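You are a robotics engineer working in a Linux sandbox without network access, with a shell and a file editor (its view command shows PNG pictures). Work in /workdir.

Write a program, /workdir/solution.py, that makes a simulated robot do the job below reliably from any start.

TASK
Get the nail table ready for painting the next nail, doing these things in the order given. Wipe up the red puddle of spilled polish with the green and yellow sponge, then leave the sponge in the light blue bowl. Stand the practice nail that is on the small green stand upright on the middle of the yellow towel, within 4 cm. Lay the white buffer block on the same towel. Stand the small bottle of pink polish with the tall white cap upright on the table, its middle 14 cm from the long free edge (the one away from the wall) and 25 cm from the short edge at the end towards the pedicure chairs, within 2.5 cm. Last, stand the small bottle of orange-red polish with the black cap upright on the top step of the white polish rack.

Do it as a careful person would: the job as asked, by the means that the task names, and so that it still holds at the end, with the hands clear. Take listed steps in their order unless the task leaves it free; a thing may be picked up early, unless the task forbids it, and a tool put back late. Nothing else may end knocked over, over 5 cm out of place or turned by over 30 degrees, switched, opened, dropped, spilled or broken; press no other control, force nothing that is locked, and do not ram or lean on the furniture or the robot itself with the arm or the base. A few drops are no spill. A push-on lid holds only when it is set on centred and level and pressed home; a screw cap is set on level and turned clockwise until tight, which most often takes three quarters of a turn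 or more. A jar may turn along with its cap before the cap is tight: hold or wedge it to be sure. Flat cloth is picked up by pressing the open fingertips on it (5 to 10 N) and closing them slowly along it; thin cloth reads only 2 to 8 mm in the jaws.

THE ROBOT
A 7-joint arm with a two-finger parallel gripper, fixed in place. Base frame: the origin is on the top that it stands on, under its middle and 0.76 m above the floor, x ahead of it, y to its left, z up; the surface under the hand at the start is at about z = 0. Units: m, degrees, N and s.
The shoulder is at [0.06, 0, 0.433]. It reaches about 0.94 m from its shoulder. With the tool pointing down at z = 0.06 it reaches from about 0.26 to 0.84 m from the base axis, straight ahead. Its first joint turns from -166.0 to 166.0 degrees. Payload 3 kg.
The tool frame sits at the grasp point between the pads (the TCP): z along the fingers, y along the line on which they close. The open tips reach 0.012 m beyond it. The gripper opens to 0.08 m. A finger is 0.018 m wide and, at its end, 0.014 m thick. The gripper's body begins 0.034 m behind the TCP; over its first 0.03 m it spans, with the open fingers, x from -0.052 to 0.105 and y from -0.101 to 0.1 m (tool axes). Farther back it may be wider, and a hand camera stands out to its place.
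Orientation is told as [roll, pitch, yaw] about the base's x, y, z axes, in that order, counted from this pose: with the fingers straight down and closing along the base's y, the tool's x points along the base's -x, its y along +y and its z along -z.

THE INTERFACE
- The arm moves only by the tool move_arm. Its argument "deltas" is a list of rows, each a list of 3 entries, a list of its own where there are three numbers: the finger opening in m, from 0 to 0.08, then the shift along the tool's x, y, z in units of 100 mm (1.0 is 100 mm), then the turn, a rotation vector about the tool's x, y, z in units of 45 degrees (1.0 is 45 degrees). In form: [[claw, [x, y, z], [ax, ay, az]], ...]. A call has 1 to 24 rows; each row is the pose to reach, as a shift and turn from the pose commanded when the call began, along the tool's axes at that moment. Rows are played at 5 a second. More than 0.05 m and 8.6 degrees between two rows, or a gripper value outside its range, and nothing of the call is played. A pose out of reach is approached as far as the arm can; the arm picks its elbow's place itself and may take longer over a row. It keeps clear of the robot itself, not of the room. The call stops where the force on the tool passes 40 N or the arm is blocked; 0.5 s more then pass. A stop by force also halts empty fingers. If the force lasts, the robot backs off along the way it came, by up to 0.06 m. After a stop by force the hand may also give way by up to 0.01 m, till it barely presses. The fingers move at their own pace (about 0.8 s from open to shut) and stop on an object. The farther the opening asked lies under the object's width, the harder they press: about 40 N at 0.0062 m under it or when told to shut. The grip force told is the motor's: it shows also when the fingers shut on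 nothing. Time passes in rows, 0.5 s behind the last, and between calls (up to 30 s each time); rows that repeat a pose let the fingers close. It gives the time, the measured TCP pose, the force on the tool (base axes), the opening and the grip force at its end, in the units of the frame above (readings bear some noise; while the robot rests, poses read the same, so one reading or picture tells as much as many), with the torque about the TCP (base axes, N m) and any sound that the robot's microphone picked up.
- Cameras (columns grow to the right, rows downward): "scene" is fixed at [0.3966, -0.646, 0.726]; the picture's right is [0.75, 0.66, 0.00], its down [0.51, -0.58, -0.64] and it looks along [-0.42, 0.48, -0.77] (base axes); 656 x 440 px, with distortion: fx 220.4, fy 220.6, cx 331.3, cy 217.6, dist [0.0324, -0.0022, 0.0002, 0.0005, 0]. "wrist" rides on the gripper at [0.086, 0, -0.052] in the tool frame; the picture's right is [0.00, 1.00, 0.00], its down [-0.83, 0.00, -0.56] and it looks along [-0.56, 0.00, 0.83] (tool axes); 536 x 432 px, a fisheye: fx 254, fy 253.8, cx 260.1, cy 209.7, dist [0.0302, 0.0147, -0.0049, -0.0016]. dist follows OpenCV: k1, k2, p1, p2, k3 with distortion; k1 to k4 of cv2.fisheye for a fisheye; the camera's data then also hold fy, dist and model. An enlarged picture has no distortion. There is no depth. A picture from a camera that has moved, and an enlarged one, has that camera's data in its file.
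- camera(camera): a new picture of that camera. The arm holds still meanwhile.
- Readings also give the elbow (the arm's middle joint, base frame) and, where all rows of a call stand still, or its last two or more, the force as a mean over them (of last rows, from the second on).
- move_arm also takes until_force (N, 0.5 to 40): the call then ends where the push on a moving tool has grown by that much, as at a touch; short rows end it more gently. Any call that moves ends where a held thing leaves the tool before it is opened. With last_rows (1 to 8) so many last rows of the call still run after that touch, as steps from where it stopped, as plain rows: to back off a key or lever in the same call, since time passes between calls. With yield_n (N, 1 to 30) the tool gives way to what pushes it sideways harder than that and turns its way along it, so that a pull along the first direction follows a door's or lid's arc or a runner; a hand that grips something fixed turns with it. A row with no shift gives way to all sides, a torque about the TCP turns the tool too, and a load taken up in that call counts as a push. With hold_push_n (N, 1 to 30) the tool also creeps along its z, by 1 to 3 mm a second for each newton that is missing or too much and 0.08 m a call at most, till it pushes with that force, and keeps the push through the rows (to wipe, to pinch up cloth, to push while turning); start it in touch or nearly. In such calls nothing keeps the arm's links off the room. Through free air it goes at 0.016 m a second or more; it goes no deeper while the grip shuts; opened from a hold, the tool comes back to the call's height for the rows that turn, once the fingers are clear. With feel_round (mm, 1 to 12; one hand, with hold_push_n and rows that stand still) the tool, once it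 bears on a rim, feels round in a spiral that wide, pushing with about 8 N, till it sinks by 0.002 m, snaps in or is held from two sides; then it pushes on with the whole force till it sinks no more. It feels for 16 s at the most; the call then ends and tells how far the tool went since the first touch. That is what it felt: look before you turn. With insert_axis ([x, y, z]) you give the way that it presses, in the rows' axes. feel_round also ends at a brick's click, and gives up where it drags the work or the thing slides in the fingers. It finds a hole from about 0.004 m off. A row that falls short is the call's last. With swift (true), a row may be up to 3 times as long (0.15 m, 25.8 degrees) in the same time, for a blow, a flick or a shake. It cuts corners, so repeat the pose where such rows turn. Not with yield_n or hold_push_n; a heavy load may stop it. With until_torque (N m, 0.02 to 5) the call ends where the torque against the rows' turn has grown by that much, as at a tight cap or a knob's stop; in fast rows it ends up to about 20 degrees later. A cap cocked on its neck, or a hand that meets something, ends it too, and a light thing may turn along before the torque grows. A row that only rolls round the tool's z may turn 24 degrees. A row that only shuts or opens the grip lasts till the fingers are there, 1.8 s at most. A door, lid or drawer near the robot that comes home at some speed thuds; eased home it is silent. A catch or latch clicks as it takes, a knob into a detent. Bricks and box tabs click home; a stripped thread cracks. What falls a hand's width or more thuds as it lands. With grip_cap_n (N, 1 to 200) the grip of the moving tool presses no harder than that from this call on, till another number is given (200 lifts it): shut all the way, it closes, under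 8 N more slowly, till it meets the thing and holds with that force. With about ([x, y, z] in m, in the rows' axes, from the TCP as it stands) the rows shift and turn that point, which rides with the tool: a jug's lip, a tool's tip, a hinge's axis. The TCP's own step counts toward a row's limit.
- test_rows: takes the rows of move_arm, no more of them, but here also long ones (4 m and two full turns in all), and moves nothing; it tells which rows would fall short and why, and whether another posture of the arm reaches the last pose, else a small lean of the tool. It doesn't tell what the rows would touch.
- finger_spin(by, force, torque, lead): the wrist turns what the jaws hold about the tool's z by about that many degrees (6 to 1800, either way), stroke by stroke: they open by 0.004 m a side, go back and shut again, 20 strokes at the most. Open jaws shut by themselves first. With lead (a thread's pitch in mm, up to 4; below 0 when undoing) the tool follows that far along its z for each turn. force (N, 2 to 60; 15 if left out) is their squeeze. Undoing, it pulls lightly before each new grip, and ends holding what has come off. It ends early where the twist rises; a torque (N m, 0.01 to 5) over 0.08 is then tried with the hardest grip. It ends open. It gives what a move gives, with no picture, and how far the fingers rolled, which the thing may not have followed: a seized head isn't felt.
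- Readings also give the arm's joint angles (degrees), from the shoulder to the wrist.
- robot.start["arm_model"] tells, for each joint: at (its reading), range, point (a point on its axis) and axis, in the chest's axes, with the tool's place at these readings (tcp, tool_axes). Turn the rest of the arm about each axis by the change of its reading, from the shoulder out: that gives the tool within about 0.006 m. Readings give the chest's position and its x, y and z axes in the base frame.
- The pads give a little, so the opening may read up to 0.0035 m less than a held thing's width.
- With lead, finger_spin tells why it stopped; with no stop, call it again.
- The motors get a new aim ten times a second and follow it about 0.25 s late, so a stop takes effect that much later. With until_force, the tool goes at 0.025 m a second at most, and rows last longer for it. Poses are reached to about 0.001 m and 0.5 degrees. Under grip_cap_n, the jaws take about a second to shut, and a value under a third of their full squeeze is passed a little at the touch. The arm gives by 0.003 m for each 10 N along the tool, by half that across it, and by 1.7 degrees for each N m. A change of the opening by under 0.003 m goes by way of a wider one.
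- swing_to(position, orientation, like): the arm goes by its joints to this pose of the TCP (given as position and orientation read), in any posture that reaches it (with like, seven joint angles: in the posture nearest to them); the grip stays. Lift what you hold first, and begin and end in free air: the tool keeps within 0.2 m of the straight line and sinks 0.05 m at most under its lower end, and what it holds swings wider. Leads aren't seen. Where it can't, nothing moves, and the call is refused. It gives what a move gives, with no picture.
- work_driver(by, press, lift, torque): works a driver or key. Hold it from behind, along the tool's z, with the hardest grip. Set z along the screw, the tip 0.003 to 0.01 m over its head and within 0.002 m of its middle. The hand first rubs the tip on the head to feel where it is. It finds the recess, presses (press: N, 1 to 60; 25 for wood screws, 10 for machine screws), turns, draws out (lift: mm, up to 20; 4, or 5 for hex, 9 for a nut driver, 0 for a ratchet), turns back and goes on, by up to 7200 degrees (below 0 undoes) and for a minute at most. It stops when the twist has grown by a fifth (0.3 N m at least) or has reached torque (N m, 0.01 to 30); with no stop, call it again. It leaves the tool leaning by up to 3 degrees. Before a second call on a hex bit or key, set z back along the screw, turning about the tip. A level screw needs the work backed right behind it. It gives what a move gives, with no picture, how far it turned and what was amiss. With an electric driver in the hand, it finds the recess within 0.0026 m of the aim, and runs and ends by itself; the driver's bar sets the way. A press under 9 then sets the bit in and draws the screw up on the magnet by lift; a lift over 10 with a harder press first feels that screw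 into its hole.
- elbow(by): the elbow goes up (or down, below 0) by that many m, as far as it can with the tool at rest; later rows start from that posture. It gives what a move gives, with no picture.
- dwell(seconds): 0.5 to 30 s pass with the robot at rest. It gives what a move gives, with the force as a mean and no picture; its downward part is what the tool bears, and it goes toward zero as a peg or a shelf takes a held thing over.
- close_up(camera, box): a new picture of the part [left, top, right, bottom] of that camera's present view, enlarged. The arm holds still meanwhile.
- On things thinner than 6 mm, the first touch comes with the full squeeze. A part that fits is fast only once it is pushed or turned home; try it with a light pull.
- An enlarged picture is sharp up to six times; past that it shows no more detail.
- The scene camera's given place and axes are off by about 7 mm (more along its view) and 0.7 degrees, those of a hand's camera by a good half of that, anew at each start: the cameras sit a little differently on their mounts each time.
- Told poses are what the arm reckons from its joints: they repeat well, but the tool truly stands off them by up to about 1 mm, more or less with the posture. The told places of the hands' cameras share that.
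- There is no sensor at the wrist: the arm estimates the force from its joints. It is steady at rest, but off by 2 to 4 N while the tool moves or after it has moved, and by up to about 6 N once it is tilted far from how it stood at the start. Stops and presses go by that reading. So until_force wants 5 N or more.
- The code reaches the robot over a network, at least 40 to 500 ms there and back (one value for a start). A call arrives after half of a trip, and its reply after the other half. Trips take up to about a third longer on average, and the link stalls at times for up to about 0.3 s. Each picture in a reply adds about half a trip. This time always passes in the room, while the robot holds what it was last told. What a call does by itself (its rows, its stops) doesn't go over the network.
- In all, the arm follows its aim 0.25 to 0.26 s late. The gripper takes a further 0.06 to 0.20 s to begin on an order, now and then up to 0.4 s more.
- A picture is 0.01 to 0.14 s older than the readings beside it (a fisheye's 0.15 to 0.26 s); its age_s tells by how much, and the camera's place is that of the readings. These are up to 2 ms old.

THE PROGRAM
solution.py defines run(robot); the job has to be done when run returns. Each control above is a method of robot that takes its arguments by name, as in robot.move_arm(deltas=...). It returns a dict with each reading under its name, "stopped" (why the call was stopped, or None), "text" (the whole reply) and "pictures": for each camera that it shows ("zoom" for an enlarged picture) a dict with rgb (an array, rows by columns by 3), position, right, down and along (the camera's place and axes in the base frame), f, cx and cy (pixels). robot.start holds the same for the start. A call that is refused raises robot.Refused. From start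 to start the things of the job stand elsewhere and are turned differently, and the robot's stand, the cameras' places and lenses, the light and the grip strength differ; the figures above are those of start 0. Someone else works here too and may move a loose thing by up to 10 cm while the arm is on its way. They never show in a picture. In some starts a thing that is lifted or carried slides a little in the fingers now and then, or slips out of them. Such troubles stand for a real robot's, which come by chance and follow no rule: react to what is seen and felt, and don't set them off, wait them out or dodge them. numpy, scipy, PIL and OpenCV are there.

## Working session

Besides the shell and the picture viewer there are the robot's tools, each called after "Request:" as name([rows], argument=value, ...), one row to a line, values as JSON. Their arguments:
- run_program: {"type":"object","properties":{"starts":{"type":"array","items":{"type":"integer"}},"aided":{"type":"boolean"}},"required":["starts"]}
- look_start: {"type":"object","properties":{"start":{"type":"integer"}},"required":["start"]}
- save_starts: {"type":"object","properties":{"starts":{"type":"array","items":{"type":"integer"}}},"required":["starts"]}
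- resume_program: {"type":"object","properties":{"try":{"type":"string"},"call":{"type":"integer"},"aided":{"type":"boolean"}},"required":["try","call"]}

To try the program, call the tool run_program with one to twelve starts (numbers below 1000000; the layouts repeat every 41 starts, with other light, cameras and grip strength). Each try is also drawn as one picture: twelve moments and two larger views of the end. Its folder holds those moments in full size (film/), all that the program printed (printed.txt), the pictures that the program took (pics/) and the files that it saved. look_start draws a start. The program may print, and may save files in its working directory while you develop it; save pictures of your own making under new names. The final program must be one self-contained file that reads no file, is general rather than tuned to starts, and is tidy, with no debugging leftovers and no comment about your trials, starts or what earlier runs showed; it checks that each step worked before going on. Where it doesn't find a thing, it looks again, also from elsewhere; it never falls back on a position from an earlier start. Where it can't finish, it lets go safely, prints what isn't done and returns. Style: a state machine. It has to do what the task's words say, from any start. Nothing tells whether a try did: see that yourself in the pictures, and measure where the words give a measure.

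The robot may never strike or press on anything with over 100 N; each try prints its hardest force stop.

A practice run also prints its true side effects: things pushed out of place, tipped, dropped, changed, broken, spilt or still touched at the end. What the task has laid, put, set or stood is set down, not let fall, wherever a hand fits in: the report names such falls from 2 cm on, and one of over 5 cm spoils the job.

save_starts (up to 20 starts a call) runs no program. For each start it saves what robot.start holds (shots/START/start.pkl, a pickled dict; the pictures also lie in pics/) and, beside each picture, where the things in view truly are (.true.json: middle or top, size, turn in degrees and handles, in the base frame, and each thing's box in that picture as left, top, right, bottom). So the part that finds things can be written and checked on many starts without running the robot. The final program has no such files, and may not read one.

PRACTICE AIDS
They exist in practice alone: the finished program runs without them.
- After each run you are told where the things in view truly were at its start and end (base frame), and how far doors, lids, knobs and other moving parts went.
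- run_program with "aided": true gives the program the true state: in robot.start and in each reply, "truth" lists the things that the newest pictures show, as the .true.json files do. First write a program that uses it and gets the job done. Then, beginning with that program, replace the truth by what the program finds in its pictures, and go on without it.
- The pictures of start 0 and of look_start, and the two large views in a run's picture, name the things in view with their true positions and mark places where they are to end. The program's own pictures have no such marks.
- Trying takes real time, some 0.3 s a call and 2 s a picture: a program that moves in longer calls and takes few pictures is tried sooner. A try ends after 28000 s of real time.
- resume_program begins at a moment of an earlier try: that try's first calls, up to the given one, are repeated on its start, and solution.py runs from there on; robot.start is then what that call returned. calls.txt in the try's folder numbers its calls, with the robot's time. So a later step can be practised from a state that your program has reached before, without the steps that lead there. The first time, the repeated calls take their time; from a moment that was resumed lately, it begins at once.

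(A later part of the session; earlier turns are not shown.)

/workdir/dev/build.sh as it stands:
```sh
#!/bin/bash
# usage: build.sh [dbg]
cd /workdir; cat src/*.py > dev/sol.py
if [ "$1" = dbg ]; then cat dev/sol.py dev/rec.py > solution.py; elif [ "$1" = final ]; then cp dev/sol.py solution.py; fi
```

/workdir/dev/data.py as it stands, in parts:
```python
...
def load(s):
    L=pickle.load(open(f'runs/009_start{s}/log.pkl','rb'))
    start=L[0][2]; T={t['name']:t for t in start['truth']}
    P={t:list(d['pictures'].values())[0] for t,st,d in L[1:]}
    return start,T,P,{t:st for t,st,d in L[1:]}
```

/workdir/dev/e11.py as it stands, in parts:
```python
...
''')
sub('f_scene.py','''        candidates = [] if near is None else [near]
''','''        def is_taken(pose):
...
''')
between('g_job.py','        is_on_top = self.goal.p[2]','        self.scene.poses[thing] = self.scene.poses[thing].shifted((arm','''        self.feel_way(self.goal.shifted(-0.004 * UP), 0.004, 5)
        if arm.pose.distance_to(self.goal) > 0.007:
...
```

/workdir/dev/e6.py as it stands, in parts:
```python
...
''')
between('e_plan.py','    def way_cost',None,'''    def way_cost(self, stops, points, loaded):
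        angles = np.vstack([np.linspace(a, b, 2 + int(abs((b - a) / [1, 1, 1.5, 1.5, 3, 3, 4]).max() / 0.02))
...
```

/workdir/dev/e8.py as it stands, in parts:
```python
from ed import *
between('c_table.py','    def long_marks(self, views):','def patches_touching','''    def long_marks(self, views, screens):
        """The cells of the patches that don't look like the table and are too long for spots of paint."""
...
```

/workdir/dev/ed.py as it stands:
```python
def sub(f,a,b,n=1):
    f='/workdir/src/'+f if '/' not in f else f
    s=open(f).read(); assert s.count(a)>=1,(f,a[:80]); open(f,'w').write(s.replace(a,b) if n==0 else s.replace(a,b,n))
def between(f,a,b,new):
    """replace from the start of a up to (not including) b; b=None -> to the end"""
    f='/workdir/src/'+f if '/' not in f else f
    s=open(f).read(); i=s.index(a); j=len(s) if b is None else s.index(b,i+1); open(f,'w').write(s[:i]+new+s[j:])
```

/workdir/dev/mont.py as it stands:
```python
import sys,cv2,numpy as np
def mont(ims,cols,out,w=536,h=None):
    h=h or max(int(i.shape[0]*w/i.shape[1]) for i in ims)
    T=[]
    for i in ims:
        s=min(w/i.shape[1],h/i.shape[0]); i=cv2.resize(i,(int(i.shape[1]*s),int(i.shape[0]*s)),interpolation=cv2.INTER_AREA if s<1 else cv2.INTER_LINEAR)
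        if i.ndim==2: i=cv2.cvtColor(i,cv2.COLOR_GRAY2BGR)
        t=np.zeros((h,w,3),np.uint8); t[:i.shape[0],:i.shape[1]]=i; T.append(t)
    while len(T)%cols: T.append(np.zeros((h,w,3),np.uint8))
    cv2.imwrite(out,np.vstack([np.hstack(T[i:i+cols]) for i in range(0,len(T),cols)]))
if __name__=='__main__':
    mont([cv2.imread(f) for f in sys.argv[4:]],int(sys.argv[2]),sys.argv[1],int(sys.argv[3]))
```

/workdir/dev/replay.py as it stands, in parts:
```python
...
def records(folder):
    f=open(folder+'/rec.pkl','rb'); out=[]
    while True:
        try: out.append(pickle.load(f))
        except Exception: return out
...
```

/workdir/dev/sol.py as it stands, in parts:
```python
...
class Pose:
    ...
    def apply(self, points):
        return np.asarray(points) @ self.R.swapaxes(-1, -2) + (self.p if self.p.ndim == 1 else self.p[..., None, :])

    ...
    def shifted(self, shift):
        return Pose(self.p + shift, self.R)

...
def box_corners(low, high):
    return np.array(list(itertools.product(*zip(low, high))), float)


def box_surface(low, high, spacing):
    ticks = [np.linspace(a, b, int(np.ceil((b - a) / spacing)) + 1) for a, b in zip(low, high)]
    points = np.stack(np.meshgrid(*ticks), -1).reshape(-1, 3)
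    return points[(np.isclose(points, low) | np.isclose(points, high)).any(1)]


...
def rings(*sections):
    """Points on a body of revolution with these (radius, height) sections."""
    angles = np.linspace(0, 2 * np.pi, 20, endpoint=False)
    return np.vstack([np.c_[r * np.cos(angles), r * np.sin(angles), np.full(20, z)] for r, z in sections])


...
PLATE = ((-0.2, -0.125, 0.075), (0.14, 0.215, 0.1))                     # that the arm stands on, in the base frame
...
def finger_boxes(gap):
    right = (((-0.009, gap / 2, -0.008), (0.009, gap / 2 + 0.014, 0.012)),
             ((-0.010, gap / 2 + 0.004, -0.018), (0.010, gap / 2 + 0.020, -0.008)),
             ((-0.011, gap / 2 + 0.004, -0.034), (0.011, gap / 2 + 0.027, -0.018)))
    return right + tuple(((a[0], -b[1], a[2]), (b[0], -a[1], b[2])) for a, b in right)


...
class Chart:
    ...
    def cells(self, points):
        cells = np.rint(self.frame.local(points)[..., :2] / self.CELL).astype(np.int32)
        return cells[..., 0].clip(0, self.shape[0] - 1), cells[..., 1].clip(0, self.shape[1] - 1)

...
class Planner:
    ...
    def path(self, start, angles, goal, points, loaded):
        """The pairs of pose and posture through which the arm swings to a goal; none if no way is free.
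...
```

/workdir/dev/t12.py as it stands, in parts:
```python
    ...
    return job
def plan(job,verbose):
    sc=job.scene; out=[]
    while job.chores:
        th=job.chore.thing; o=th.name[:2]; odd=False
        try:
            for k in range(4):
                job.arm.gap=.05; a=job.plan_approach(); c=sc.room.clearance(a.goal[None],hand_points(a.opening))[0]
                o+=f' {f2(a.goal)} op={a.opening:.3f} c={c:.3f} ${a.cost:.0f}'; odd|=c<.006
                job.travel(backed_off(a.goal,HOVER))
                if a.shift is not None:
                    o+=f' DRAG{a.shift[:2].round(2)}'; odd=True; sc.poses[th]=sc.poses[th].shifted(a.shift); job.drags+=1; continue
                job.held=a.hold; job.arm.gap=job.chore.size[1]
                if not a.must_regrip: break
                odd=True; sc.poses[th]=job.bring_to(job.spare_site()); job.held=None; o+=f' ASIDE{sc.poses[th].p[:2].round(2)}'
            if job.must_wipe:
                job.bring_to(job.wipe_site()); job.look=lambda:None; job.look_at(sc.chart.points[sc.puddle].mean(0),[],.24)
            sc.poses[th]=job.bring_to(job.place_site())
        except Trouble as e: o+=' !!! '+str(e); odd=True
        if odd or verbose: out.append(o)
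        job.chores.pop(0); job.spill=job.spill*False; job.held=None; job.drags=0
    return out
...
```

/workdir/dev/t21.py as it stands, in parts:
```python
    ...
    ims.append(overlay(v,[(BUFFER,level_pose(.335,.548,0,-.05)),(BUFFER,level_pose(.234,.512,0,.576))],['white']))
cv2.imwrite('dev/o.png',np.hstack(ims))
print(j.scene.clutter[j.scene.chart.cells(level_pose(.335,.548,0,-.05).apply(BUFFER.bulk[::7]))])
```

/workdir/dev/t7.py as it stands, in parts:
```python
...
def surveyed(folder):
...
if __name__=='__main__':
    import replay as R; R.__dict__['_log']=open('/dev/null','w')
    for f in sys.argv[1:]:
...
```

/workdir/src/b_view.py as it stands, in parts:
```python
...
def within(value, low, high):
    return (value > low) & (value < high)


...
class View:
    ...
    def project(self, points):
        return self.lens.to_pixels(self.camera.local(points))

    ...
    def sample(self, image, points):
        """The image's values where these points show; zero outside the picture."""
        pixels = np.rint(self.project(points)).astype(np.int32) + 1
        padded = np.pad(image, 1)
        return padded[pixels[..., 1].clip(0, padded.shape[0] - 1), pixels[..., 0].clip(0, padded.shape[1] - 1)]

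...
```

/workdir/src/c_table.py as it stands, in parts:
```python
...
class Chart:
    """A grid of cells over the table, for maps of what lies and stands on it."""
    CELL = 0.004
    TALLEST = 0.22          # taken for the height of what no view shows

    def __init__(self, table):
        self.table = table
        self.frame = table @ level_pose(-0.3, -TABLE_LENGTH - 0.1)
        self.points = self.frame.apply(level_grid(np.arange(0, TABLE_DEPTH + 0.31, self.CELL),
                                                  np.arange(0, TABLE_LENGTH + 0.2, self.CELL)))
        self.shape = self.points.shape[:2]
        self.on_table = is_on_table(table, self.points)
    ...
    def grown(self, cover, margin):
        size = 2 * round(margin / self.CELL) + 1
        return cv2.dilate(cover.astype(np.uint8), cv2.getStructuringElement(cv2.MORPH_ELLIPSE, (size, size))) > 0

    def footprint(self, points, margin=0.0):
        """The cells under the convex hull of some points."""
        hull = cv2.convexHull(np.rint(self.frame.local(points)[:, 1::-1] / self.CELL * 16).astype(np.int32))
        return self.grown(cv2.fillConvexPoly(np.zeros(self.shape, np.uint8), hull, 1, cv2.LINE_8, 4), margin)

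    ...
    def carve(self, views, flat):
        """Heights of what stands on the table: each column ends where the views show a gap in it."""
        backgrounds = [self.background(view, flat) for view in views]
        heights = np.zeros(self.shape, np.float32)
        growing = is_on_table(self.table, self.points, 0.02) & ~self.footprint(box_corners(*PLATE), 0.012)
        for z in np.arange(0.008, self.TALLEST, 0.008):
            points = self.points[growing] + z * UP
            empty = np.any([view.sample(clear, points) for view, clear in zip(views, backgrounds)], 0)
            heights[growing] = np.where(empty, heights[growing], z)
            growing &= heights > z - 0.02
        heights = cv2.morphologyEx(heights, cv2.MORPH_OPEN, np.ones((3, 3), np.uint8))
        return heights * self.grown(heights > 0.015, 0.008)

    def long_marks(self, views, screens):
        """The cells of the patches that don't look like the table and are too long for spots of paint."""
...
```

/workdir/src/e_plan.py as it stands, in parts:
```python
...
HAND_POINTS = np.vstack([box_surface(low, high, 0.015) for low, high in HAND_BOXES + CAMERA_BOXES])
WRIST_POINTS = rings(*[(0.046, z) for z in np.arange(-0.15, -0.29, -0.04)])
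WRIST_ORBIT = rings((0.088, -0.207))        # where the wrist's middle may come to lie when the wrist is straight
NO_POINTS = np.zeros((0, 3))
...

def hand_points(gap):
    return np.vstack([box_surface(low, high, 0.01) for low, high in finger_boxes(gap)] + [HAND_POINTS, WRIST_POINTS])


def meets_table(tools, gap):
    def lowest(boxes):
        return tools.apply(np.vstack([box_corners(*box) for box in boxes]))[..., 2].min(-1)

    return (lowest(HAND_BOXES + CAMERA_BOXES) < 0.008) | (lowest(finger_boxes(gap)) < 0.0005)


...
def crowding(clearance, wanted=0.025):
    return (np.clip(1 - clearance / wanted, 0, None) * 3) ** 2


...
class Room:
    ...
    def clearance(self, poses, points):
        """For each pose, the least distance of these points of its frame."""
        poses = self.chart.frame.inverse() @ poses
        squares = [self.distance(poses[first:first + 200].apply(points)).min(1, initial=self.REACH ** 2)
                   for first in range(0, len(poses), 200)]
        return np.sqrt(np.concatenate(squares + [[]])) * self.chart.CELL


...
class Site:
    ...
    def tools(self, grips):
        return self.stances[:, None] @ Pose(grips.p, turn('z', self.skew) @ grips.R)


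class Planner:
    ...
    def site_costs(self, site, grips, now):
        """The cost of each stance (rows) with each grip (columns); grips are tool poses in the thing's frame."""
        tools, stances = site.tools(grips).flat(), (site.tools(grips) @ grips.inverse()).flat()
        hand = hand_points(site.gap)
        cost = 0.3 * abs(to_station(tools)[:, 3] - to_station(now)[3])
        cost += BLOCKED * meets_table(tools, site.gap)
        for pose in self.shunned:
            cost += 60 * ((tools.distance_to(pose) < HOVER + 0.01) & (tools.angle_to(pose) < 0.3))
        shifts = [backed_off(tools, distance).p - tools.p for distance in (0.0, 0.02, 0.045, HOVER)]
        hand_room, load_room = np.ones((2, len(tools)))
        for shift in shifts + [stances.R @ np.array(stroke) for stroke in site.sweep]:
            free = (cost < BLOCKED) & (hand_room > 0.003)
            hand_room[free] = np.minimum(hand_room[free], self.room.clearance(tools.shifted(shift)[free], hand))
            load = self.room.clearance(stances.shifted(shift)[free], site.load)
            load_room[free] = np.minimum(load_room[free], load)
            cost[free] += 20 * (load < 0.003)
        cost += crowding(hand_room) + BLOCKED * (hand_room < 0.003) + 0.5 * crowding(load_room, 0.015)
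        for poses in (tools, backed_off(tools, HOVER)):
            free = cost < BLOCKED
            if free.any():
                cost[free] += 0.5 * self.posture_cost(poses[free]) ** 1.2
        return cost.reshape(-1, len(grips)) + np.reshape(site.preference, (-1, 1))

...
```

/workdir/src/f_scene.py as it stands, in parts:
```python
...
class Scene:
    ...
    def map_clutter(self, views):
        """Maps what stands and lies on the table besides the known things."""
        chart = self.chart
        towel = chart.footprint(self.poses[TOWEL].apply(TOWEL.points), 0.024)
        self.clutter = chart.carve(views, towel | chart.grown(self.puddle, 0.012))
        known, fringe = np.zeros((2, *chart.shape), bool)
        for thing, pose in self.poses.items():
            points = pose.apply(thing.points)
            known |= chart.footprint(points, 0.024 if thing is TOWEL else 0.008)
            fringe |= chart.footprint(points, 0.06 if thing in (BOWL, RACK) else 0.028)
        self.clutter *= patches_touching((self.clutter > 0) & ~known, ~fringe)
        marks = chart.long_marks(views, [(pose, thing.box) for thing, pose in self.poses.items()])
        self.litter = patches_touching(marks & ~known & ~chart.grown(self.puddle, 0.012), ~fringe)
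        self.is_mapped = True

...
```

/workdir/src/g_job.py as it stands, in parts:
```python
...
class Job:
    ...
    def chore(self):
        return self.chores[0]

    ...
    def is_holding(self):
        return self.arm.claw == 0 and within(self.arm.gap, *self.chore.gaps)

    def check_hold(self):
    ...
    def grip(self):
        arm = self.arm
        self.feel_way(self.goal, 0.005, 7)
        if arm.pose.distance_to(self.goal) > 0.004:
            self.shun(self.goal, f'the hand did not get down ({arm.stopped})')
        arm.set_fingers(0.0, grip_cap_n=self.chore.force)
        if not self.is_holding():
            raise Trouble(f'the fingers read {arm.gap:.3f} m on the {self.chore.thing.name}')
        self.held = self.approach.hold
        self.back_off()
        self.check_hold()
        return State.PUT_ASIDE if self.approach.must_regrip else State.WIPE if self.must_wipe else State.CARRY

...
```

```bash
cd /workdir; python - <<'EOF'
import json,glob
for f in glob.glob('/workdir/shots/32/pics/*scene*.true.json'):
    d=json.load(open(f)); d=d if isinstance(d,list) else d['things']
    for t in d:
        c=t.get('centre') or t.get('top'); s=t.get('size')
        if s and len(s)==3 and c[2]+s[2]/2>.11 and 'polish brush' not in t['name']: print(t['name'],c,s,t.get('yaw'))
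EOF
cat > dev/t22.py <<'EOF'
from t7 import *
import replay as R; R.__dict__['_log']=open('/dev/null','w')
j=surveyed('runs/'+sys.argv[1]); T={}
for n,k,d in records('runs/'+sys.argv[1])[:30]:
    for t in d.get('truth',[]): T[t['name']]=t
c=np.array(T['sanitiser spray']['centre']); c[2]=.16; ims=[]
for v in j.views:
    if v.sample(v.valid,c[None])[0]:
        p=v.project(c[None])[0].astype(int); im=np.pad(v.rgb[...,::-1],((90,90),(90,90),(0,0))); ims.append(cv2.resize(im[p[1]:p[1]+180,p[0]:p[0]+180],None,fx=2,fy=2)); cv2.putText(ims[-1],str(v.n),(5,20),0,.7,(0,255,255),2)
i,k=j.scene.chart.cells(c); h=np.pad(j.scene.clutter,45)[i:i+90,k:k+90]
ims.append(cv2.resize(cv2.applyColorMap((h/.25*255).astype(np.uint8)[::-1,::-1],cv2.COLORMAP_JET),(360,360),interpolation=0))
while len(ims)%3: ims.append(ims[0]*0)
cv2.imwrite('dev/o.png',np.vstack([np.hstack(ims[a:a+3]) for a in range(0,len(ims),3)]))
EOF
python dev/t22.py 026_start73; dev/sl 026_start71 42 49
```

```text
yellow polish [0.465, -0.365, 0.087] [0.034, 0.034, 0.049] -125.0
 42 5 p=[0.3862 0.142 0.1006] F=[-0.7 0. 0.7] gap=0.0414  
 inhand [ 5. 1. 14. 0.]
CHECK_WIPE [sponge]
 chosen p=[0.434 0.139 0.187] az=20 r=0.40 tw=20 tilt=0 clear [0.08]
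 43 swing 0 p=[0.4341 0.14 0.1873] F=[-0.1 -1. 0.7] gap=0.0414  
CARRY [sponge]
 chosen p=[ 0.282 -0.258 0.046] az=-49 r=0.34 tw=40 tilt=20 clear [0.004]
 45 swing 0 p=[0.4345 0.1404 0.23 ] F=[-0.2 -0.7 -0.2] gap=0.0414  
 46 swing 0 p=[ 0.4215 -0.0983 0.2297] F=[ 0.6 1.5 -0.8] gap=0.0414  
 47 swing 0 p=[ 0.2808 -0.2716 0.2303] F=[-0.8 0.4 -1.4] gap=0.0414  
 48 swing 0 p=[ 0.282 -0.271 0.1254] F=[-0.6 -1.2 0.7] gap=0.0414  
SET_DOWN [sponge]
```

View /workdir/dev/o.png

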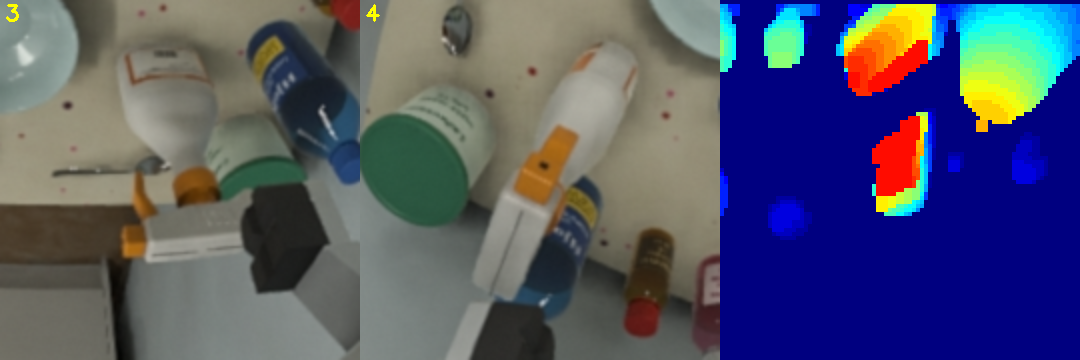

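```bash
cd /workdir; python - <<'EOF'
import sys; sys.path.insert(0,'dev')
import pickle
f=open('runs/026_start71/rec.pkl','rb'); T={}
for i in range(40):
    n,k,d=pickle.load(f)
    for t in d.get('truth',[]): T[t['name']]=t
for t in T.values():
    c=t.get('centre') or t.get('top'); s=t.get('size')
    if 'polish brush' not in t['name'] and (c[2]>.07): print({k:v for k,v in t.items() if k not in('box',)})
EOF
```

```text
{'name': 'nail lamp key', 'centre': [0.36, 0.5, 0.099], 'handles': [[0.36, 0.5, 0.101]], 'moves': 'slides', 'axis': [0.0, 0.0, -1.0], 'now': -0.0, 'shut_open': [0.0, 0.002]}
{'name': 'polish remover cap', 'centre': [0.57, -0.1, 0.124], 'size': [0.029, 0.029, 0.016], 'yaw': -90.0, 'tilt': 0, 'foot_top_z': [0.116, 0.132]}
{'name': 'sanitiser spray trigger', 'centre': [0.404, -0.29, 0.18], 'handles': [[0.398, -0.29, 0.175]], 'moves': 'turns', 'axis': [0.0, -1.0, 0.0], 'pivot': [0.409, -0.29, 0.203], 'now': -0.0, 'shut_open': [0.0, 20.0]}
{'name': 'sanitiser spray', 'centre': [0.435, -0.29, 0.112], 'size': [0.099, 0.052, 0.225], 'yaw': 0.0, 'tilt': 0, 'foot_top_z': [0.0, 0.225]}
{'name': 'spa disinfectant cap', 'centre': [0.565, -0.27, 0.174], 'size': [0.029, 0.029, 0.016], 'yaw': -90.0, 'tilt': 0, 'foot_top_z': [0.166, 0.182]}
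{'name': 'cuticle oil cap', 'centre': [0.57, -0.175, 0.104], 'size': [0.029, 0.029, 0.016], 'yaw': -90.0, 'tilt': 0, 'foot_top_z': [0.096, 0.112]}
{'name': 'lilac polish', 'centre': [0.587, 0.015, 0.087], 'size': [0.034, 0.034, 0.049], 'yaw': -100.0, 'tilt': 0, 'foot_top_z': [0.062, 0.111]}
{'name': 'nail lamp plug', 'centre': [0.624, 0.67, 0.2], 'size': [0.036, 0.04, 0.04], 'yaw': -90.0, 'tilt': 90, 'foot_top_z': [0.18, 0.22]}
{'name': 'taupe polish', 'centre': [0.587, 0.18, 0.087], 'size': [0.034, 0.034, 0.049], 'yaw': -95.0, 'tilt': 0, 'foot_top_z': [0.062, 0.111]}
```

```bash
cd /workdir/dev; cat > e12.py <<'EOF'
from ed import *
sub('c_table.py','TALLEST = 0.22 ','TALLEST = 0.24 ')
sub('c_table.py','''        return heights * self.grown(heights > 0.015, 0.008)
''','''        heights[self.grown(heights > 0.2, 0.028)] = self.TALLEST        # the head of a tall bottle may jut out
        return heights * self.grown(heights > 0.015, 0.008)
''')
sub('e_plan.py','''            hand_room[free] = np.minimum(hand_room[free], self.room.clearance(tools.shifted(shift)[free], hand))
            load = self.room.clearance(stances.shifted(shift)[free], site.load)
            load_room[free] = np.minimum(load_room[free], load)
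            cost[free] += 20 * (load < 0.003)
''','''            tips, body = (self.room.clearance(tools.shifted(shift)[free], part) for part in (fingers, BODY_POINTS))
            load = self.room.clearance(stances.shifted(shift)[free], site.load)
            hand_room[free] = np.minimum.reduce([hand_room[free], tips, body])
            load_room[free] = np.minimum(load_room[free], load)
            cost[free] += 20 * (load < 0.003) + 0.15 * crowding(body, 0.045)
''')
sub('e_plan.py','''        hand = hand_points(site.gap)
''','''        fingers = finger_points(site.gap)
''')
sub('e_plan.py','''WRIST_POINTS = rings(*[(0.046, z) for z in np.arange(-0.15, -0.29, -0.04)])
''','''BODY_POINTS = np.vstack([HAND_POINTS, rings(*[(0.046, z) for z in np.arange(-0.15, -0.29, -0.04)])])     # with the wrist
''')
between('e_plan.py','def hand_points(gap):','def meets_table','''def finger_points(gap):
    return np.vstack([box_surface(low, high, 0.01) for low, high in finger_boxes(gap)])


def hand_points(gap):
    return np.vstack([finger_points(gap), BODY_POINTS])


''')
sub('g_job.py','''        return self.arm.claw == 0 and within(self.arm.gap, *self.chore.gaps)
''','''        arm = self.arm
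        return arm.claw == 0 and within(arm.gap, *self.chore.gaps) and 'left the tool' not in (arm.stopped or '')
''')
EOF
python e12.py; cd ..; dev/build.sh dbg; cat > dev/t23.py <<'EOF'
from t7 import *
import replay as R; R.__dict__['_log']=open('/dev/null','w')
ims=[]
for f in sys.argv[1:]:
    j=surveyed('runs/'+f); sc=j.scene; im=cv2.applyColorMap((sc.clutter/.25*255).astype(np.uint8),cv2.COLORMAP_JET)
    im[sc.litter&(sc.clutter==0)]=(128,128,128)
    for th,p in sc.poses.items(): fp=sc.chart.footprint(p.apply(th.points)); im[fp&~ndimage.binary_erosion(fp)]=255
    fp=sc.chart.footprint(box_corners(*PLATE)); im[fp&~ndimage.binary_erosion(fp)]=(255,0,255)
    im=cv2.resize(np.ascontiguousarray(im[:60:-1,::-1]),None,fx=1.5,fy=1.5,interpolation=0); cv2.putText(im,f,(5,290),0,.6,(0,255,255),2); ims.append(im)
cv2.imwrite('dev/o.png',np.vstack([np.hstack(ims[a:a+2]) for a in range(0,len(ims),2)]))
EOF
python dev/t23.py 026_start73 026_start71 026_start139 026_start60 026_start148 024_start42
```

```text
(no output)
```

View /workdir/dev/o.png

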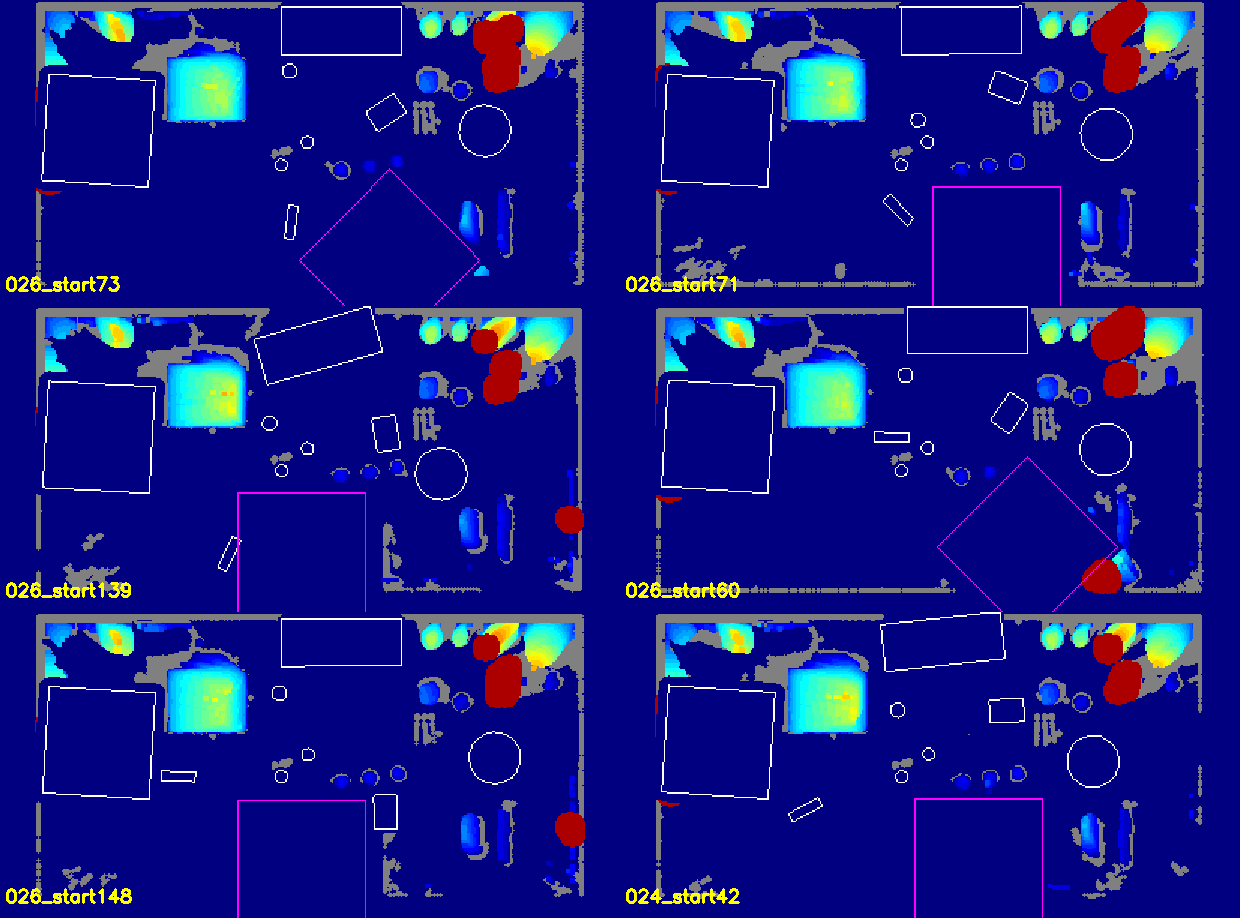

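```bash
cd /workdir/dev; cat > e13.py <<'EOF'
from ed import *
sub('c_table.py','''        heights[self.grown(heights > 0.2, 0.028)] = self.TALLEST        # the head of a tall bottle may jut out
''','')
sub('f_scene.py','''        marks = chart.long_marks(''','''        self.clutter[chart.grown(self.clutter > 0.2, 0.036)] = chart.TALLEST    # a tall bottle's head may jut out
        marks = chart.long_marks(''')
EOF
python e13.py; cd ..; dev/build.sh dbg; rm dev/ref.pkl; sed -i "s#^def plan(job,verbose):#def plan(job,verbose):#; s#sc.poses\[th\]=job.bring_to(job.place_site())#sc.poses[th]=job.bring_to(job.place_site()); bc=sc.room.clearance(straight(backed_off(job.goal,.1),job.goal),BODY_POINTS).min(); o+=f' -> {f2(job.goal)} body={bc:.3f}'; odd|=bc<.014#" dev/t12.py; python dev/t12.py 0; (python dev/t12.py $(seq 1 20)) > /tmp/a.txt 2>&1 & (cd /workdir; python dev/t12.py $(seq 21 40)) > /tmp/b.txt 2>&1; wait; cat /tmp/a.txt /tmp/b.txt
```

```text
0 8s or r=0.30 tw=-153 ti=-30 op=0.042 c=0.073 $3 -> r=0.58 tw=25 ti=-30 body=0.011
5 10s sp r=0.22 tw=11 ti=25 op=0.000 c=0.033 $36 DRAG[ 0.01 -0.03] r=0.27 tw=-69 ti=20 op=0.080 c=0.033 $4 -> r=0.50 tw=73 ti=20 body=0.016
6 8s or r=0.30 tw=-153 ti=-30 op=0.042 c=0.073 $3 -> r=0.58 tw=25 ti=-30 body=0.011
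7 12s or r=0.29 tw=-157 ti=-30 op=0.042 c=0.080 $3 -> r=0.55 tw=27 ti=-30 body=0.011
9 8s sp r=0.34 tw=-21 ti=20 op=0.080 c=0.004 $12 -> r=0.35 tw=52 ti=20 body=0.016
11 9s or r=0.30 tw=-153 ti=-30 op=0.042 c=0.073 $3 -> r=0.58 tw=25 ti=-30 body=0.011
12 8s sp r=0.32 tw=8 ti=10 op=0.080 c=0.008 $7 !!! there is no free way | or r=0.30 tw=-153 ti=-30 op=0.042 c=0.073 $3 -> r=0.58 tw=25 ti=-30 body=0.011
13 8s sp r=0.32 tw=-11 ti=0 op=0.080 c=0.004 $15 -> r=0.29 tw=21 ti=0 body=0.024 | or r=0.30 tw=-153 ti=-30 op=0.042 c=0.073 $3 -> r=0.58 tw=25 ti=-30 body=0.011
14 8s bu r=0.23 tw=8 ti=10 op=0.045 c=0.004 $19 -> r=0.59 tw=-13 ti=10 body=0.054
15 12s sp r=0.18 tw=20 ti=35 op=0.000 c=0.026 $37 DRAG[-0.04 -0.08] r=0.25 tw=25 ti=20 op=0.080 c=0.045 $2 -> r=0.48 tw=61 ti=20 body=0.016
16 13s bu r=0.24 tw=10 ti=35 op=0.000 c=0.011 $68 DRAG[-0.03  0.02] r=0.31 tw=-5 ti=40 op=0.063 c=0.019 $24 -> r=0.69 tw=-104 ti=40 body=0.037
17 10s sp r=0.36 tw=8 ti=20 op=0.080 c=0.004 $11 -> r=0.28 tw=71 ti=20 body=0.016 | pr r=0.44 tw=-30 ti=30 op=0.046 c=0.004 $19 -> r=0.84 tw=-175 ti=30 body=0.062
18 10s or r=0.30 tw=-183 ti=-30 op=0.042 c=0.054 $2 -> r=0.58 tw=25 ti=-30 body=0.011
19 9s or r=0.29 tw=-157 ti=-30 op=0.042 c=0.080 $3 -> r=0.55 tw=27 ti=-30 body=0.011
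20 8s or r=0.29 tw=-187 ti=-30 op=0.042 c=0.047 $2 -> r=0.55 tw=27 ti=-30 body=0.011
21 12s sp r=0.36 tw=-48 ti=12 op=0.000 c=0.023 $39 DRAG[-0.06 -0.01] r=0.29 tw=-85 ti=20 op=0.080 c=0.048 $3 -> r=0.30 tw=56 ti=20 body=0.016 | or r=0.30 tw=-153 ti=-30 op=0.042 c=0.073 $3 -> r=0.58 tw=25 ti=-30 body=0.011
22 10s sp r=0.22 tw=-5 ti=25 op=0.000 c=0.033 $36 DRAG[-0.   -0.06] r=0.29 tw=-88 ti=20 op=0.080 c=0.036 $3 -> r=0.49 tw=64 ti=20 body=0.016
23 8s or r=0.30 tw=-183 ti=-30 op=0.042 c=0.054 $2 -> r=0.58 tw=25 ti=-30 body=0.011
24 10s sp r=0.17 tw=-178 ti=-35 op=0.000 c=0.023 $51 DRAG[ 0.01 -0.03] r=0.21 tw=44 ti=20 op=0.080 c=0.004 $15 -> r=0.39 tw=66 ti=20 body=0.016
25 9s sp r=0.17 tw=-176 ti=-35 op=0.000 c=0.027 $41 DRAG[ 0.02 -0.09] r=0.27 tw=-78 ti=20 op=0.080 c=0.031 $4 -> r=0.51 tw=47 ti=20 body=0.016
26 8s bu r=0.27 tw=65 ti=20 op=0.045 c=0.004 $15 -> r=0.80 tw=-158 ti=20 body=0.034 | or r=0.30 tw=-183 ti=-30 op=0.042 c=0.054 $2 -> r=0.58 tw=25 ti=-30 body=0.011
27 11s sp r=0.39 tw=-26 ti=-12 op=0.000 c=0.017 $41 DRAG[-0.06  0.02] r=0.32 tw=-82 ti=10 op=0.080 c=0.028 $4 -> r=0.31 tw=79 ti=10 body=0.020 | or r=0.30 tw=-153 ti=-30 op=0.042 c=0.073 $3 -> r=0.58 tw=25 ti=-30 body=0.011
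29 9s sp r=0.18 tw=15 ti=35 op=0.000 c=0.023 $53 DRAG[ 0.01 -0.03] r=0.24 tw=-60 ti=20 op=0.080 c=0.004 $16 -> r=0.39 tw=53 ti=20 body=0.016
30 10s or r=0.30 tw=-153 ti=-30 op=0.042 c=0.073 $3 -> r=0.58 tw=25 ti=-30 body=0.011
31 11s or r=0.30 tw=-153 ti=-30 op=0.042 c=0.073 $3 -> r=0.58 tw=25 ti=-30 body=0.011
33 13s sp r=0.17 tw=11 ti=35 op=0.000 c=0.020 $48 DRAG[ 0.05 -0.03] r=0.23 tw=-35 ti=20 op=0.080 c=0.004 $12 -> r=0.34 tw=47 ti=20 body=0.016
34 9s sp r=0.27 tw=-8 ti=10 op=0.080 c=0.020 $3 !!! there is no free way | pr r=0.48 tw=-4 ti=-20 op=0.036 c=0.004 $14 -> r=0.81 tw=-6 ti=-20 body=0.066 | or r=0.30 tw=-153 ti=-30 op=0.042 c=0.073 $3 -> r=0.58 tw=25 ti=-30 body=0.011
37 13s sp r=0.21 tw=27 ti=35 op=0.000 c=0.036 $37 DRAG[0.06 0.02] r=0.28 tw=-90 ti=20 op=0.080 c=0.037 $3 -> r=0.31 tw=51 ti=20 body=0.016 | or r=0.30 tw=-183 ti=-30 op=0.042 c=0.054 $2 -> r=0.58 tw=25 ti=-30 body=0.011
38 9s or r=0.30 tw=-153 ti=-30 op=0.042 c=0.073 $3 -> r=0.58 tw=25 ti=-30 body=0.011
40 8s sp r=0.24 tw=-14 ti=20 op=0.080 c=0.004 $10 -> r=0.28 tw=67 ti=20 body=0.016 | or r=0.29 tw=-158 ti=-30 op=0.042 c=0.080 $3 -> r=0.55 tw=27 ti=-30 body=0.011
```

```bash
cd /workdir; ls; ls dev src; wc -l src/*.py
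```

```text
dev
pics
runs
shots
solution.py
src
start0
dev:
base.py
build.sh
c1.py
c2.py
data.py
drags.py
e0.npy
e1.py
e10.py
e11.py
e12.py
e13.py
e2.py
e3.py
e4.py
e5.py
e6.py
e7.py
e8.py
e9.py
ed.py
geo.py
hand.py
lg
m.png
m0.png
m1.png
m2.png
mont.py
moved.py
o.png
probe.py
probe2.py
probe3.py
probe4.py
probe_pts.pkl
rec.py
ref.pkl
replay.py
replay.txt
showlog.py
sl
sol.py
t1.py
t10.py
t11.py
t12.py
t13.py
t2.py
t20.py
t21.py
t22.py
t23.py
t3.py
t4.py
t5.py
t6.py
t7.py
t8.py
t9.py
tab.py
v0.py
v1.py
x.py

src:
a_head.py
b_view.py
c_table.py
d_arm.py
e_plan.py
f_scene.py
g_job.py
  214 src/a_head.py
  306 src/b_view.py
  152 src/c_table.py
  148 src/d_arm.py
  183 src/e_plan.py
  111 src/f_scene.py
  606 src/g_job.py
 1720 total
```

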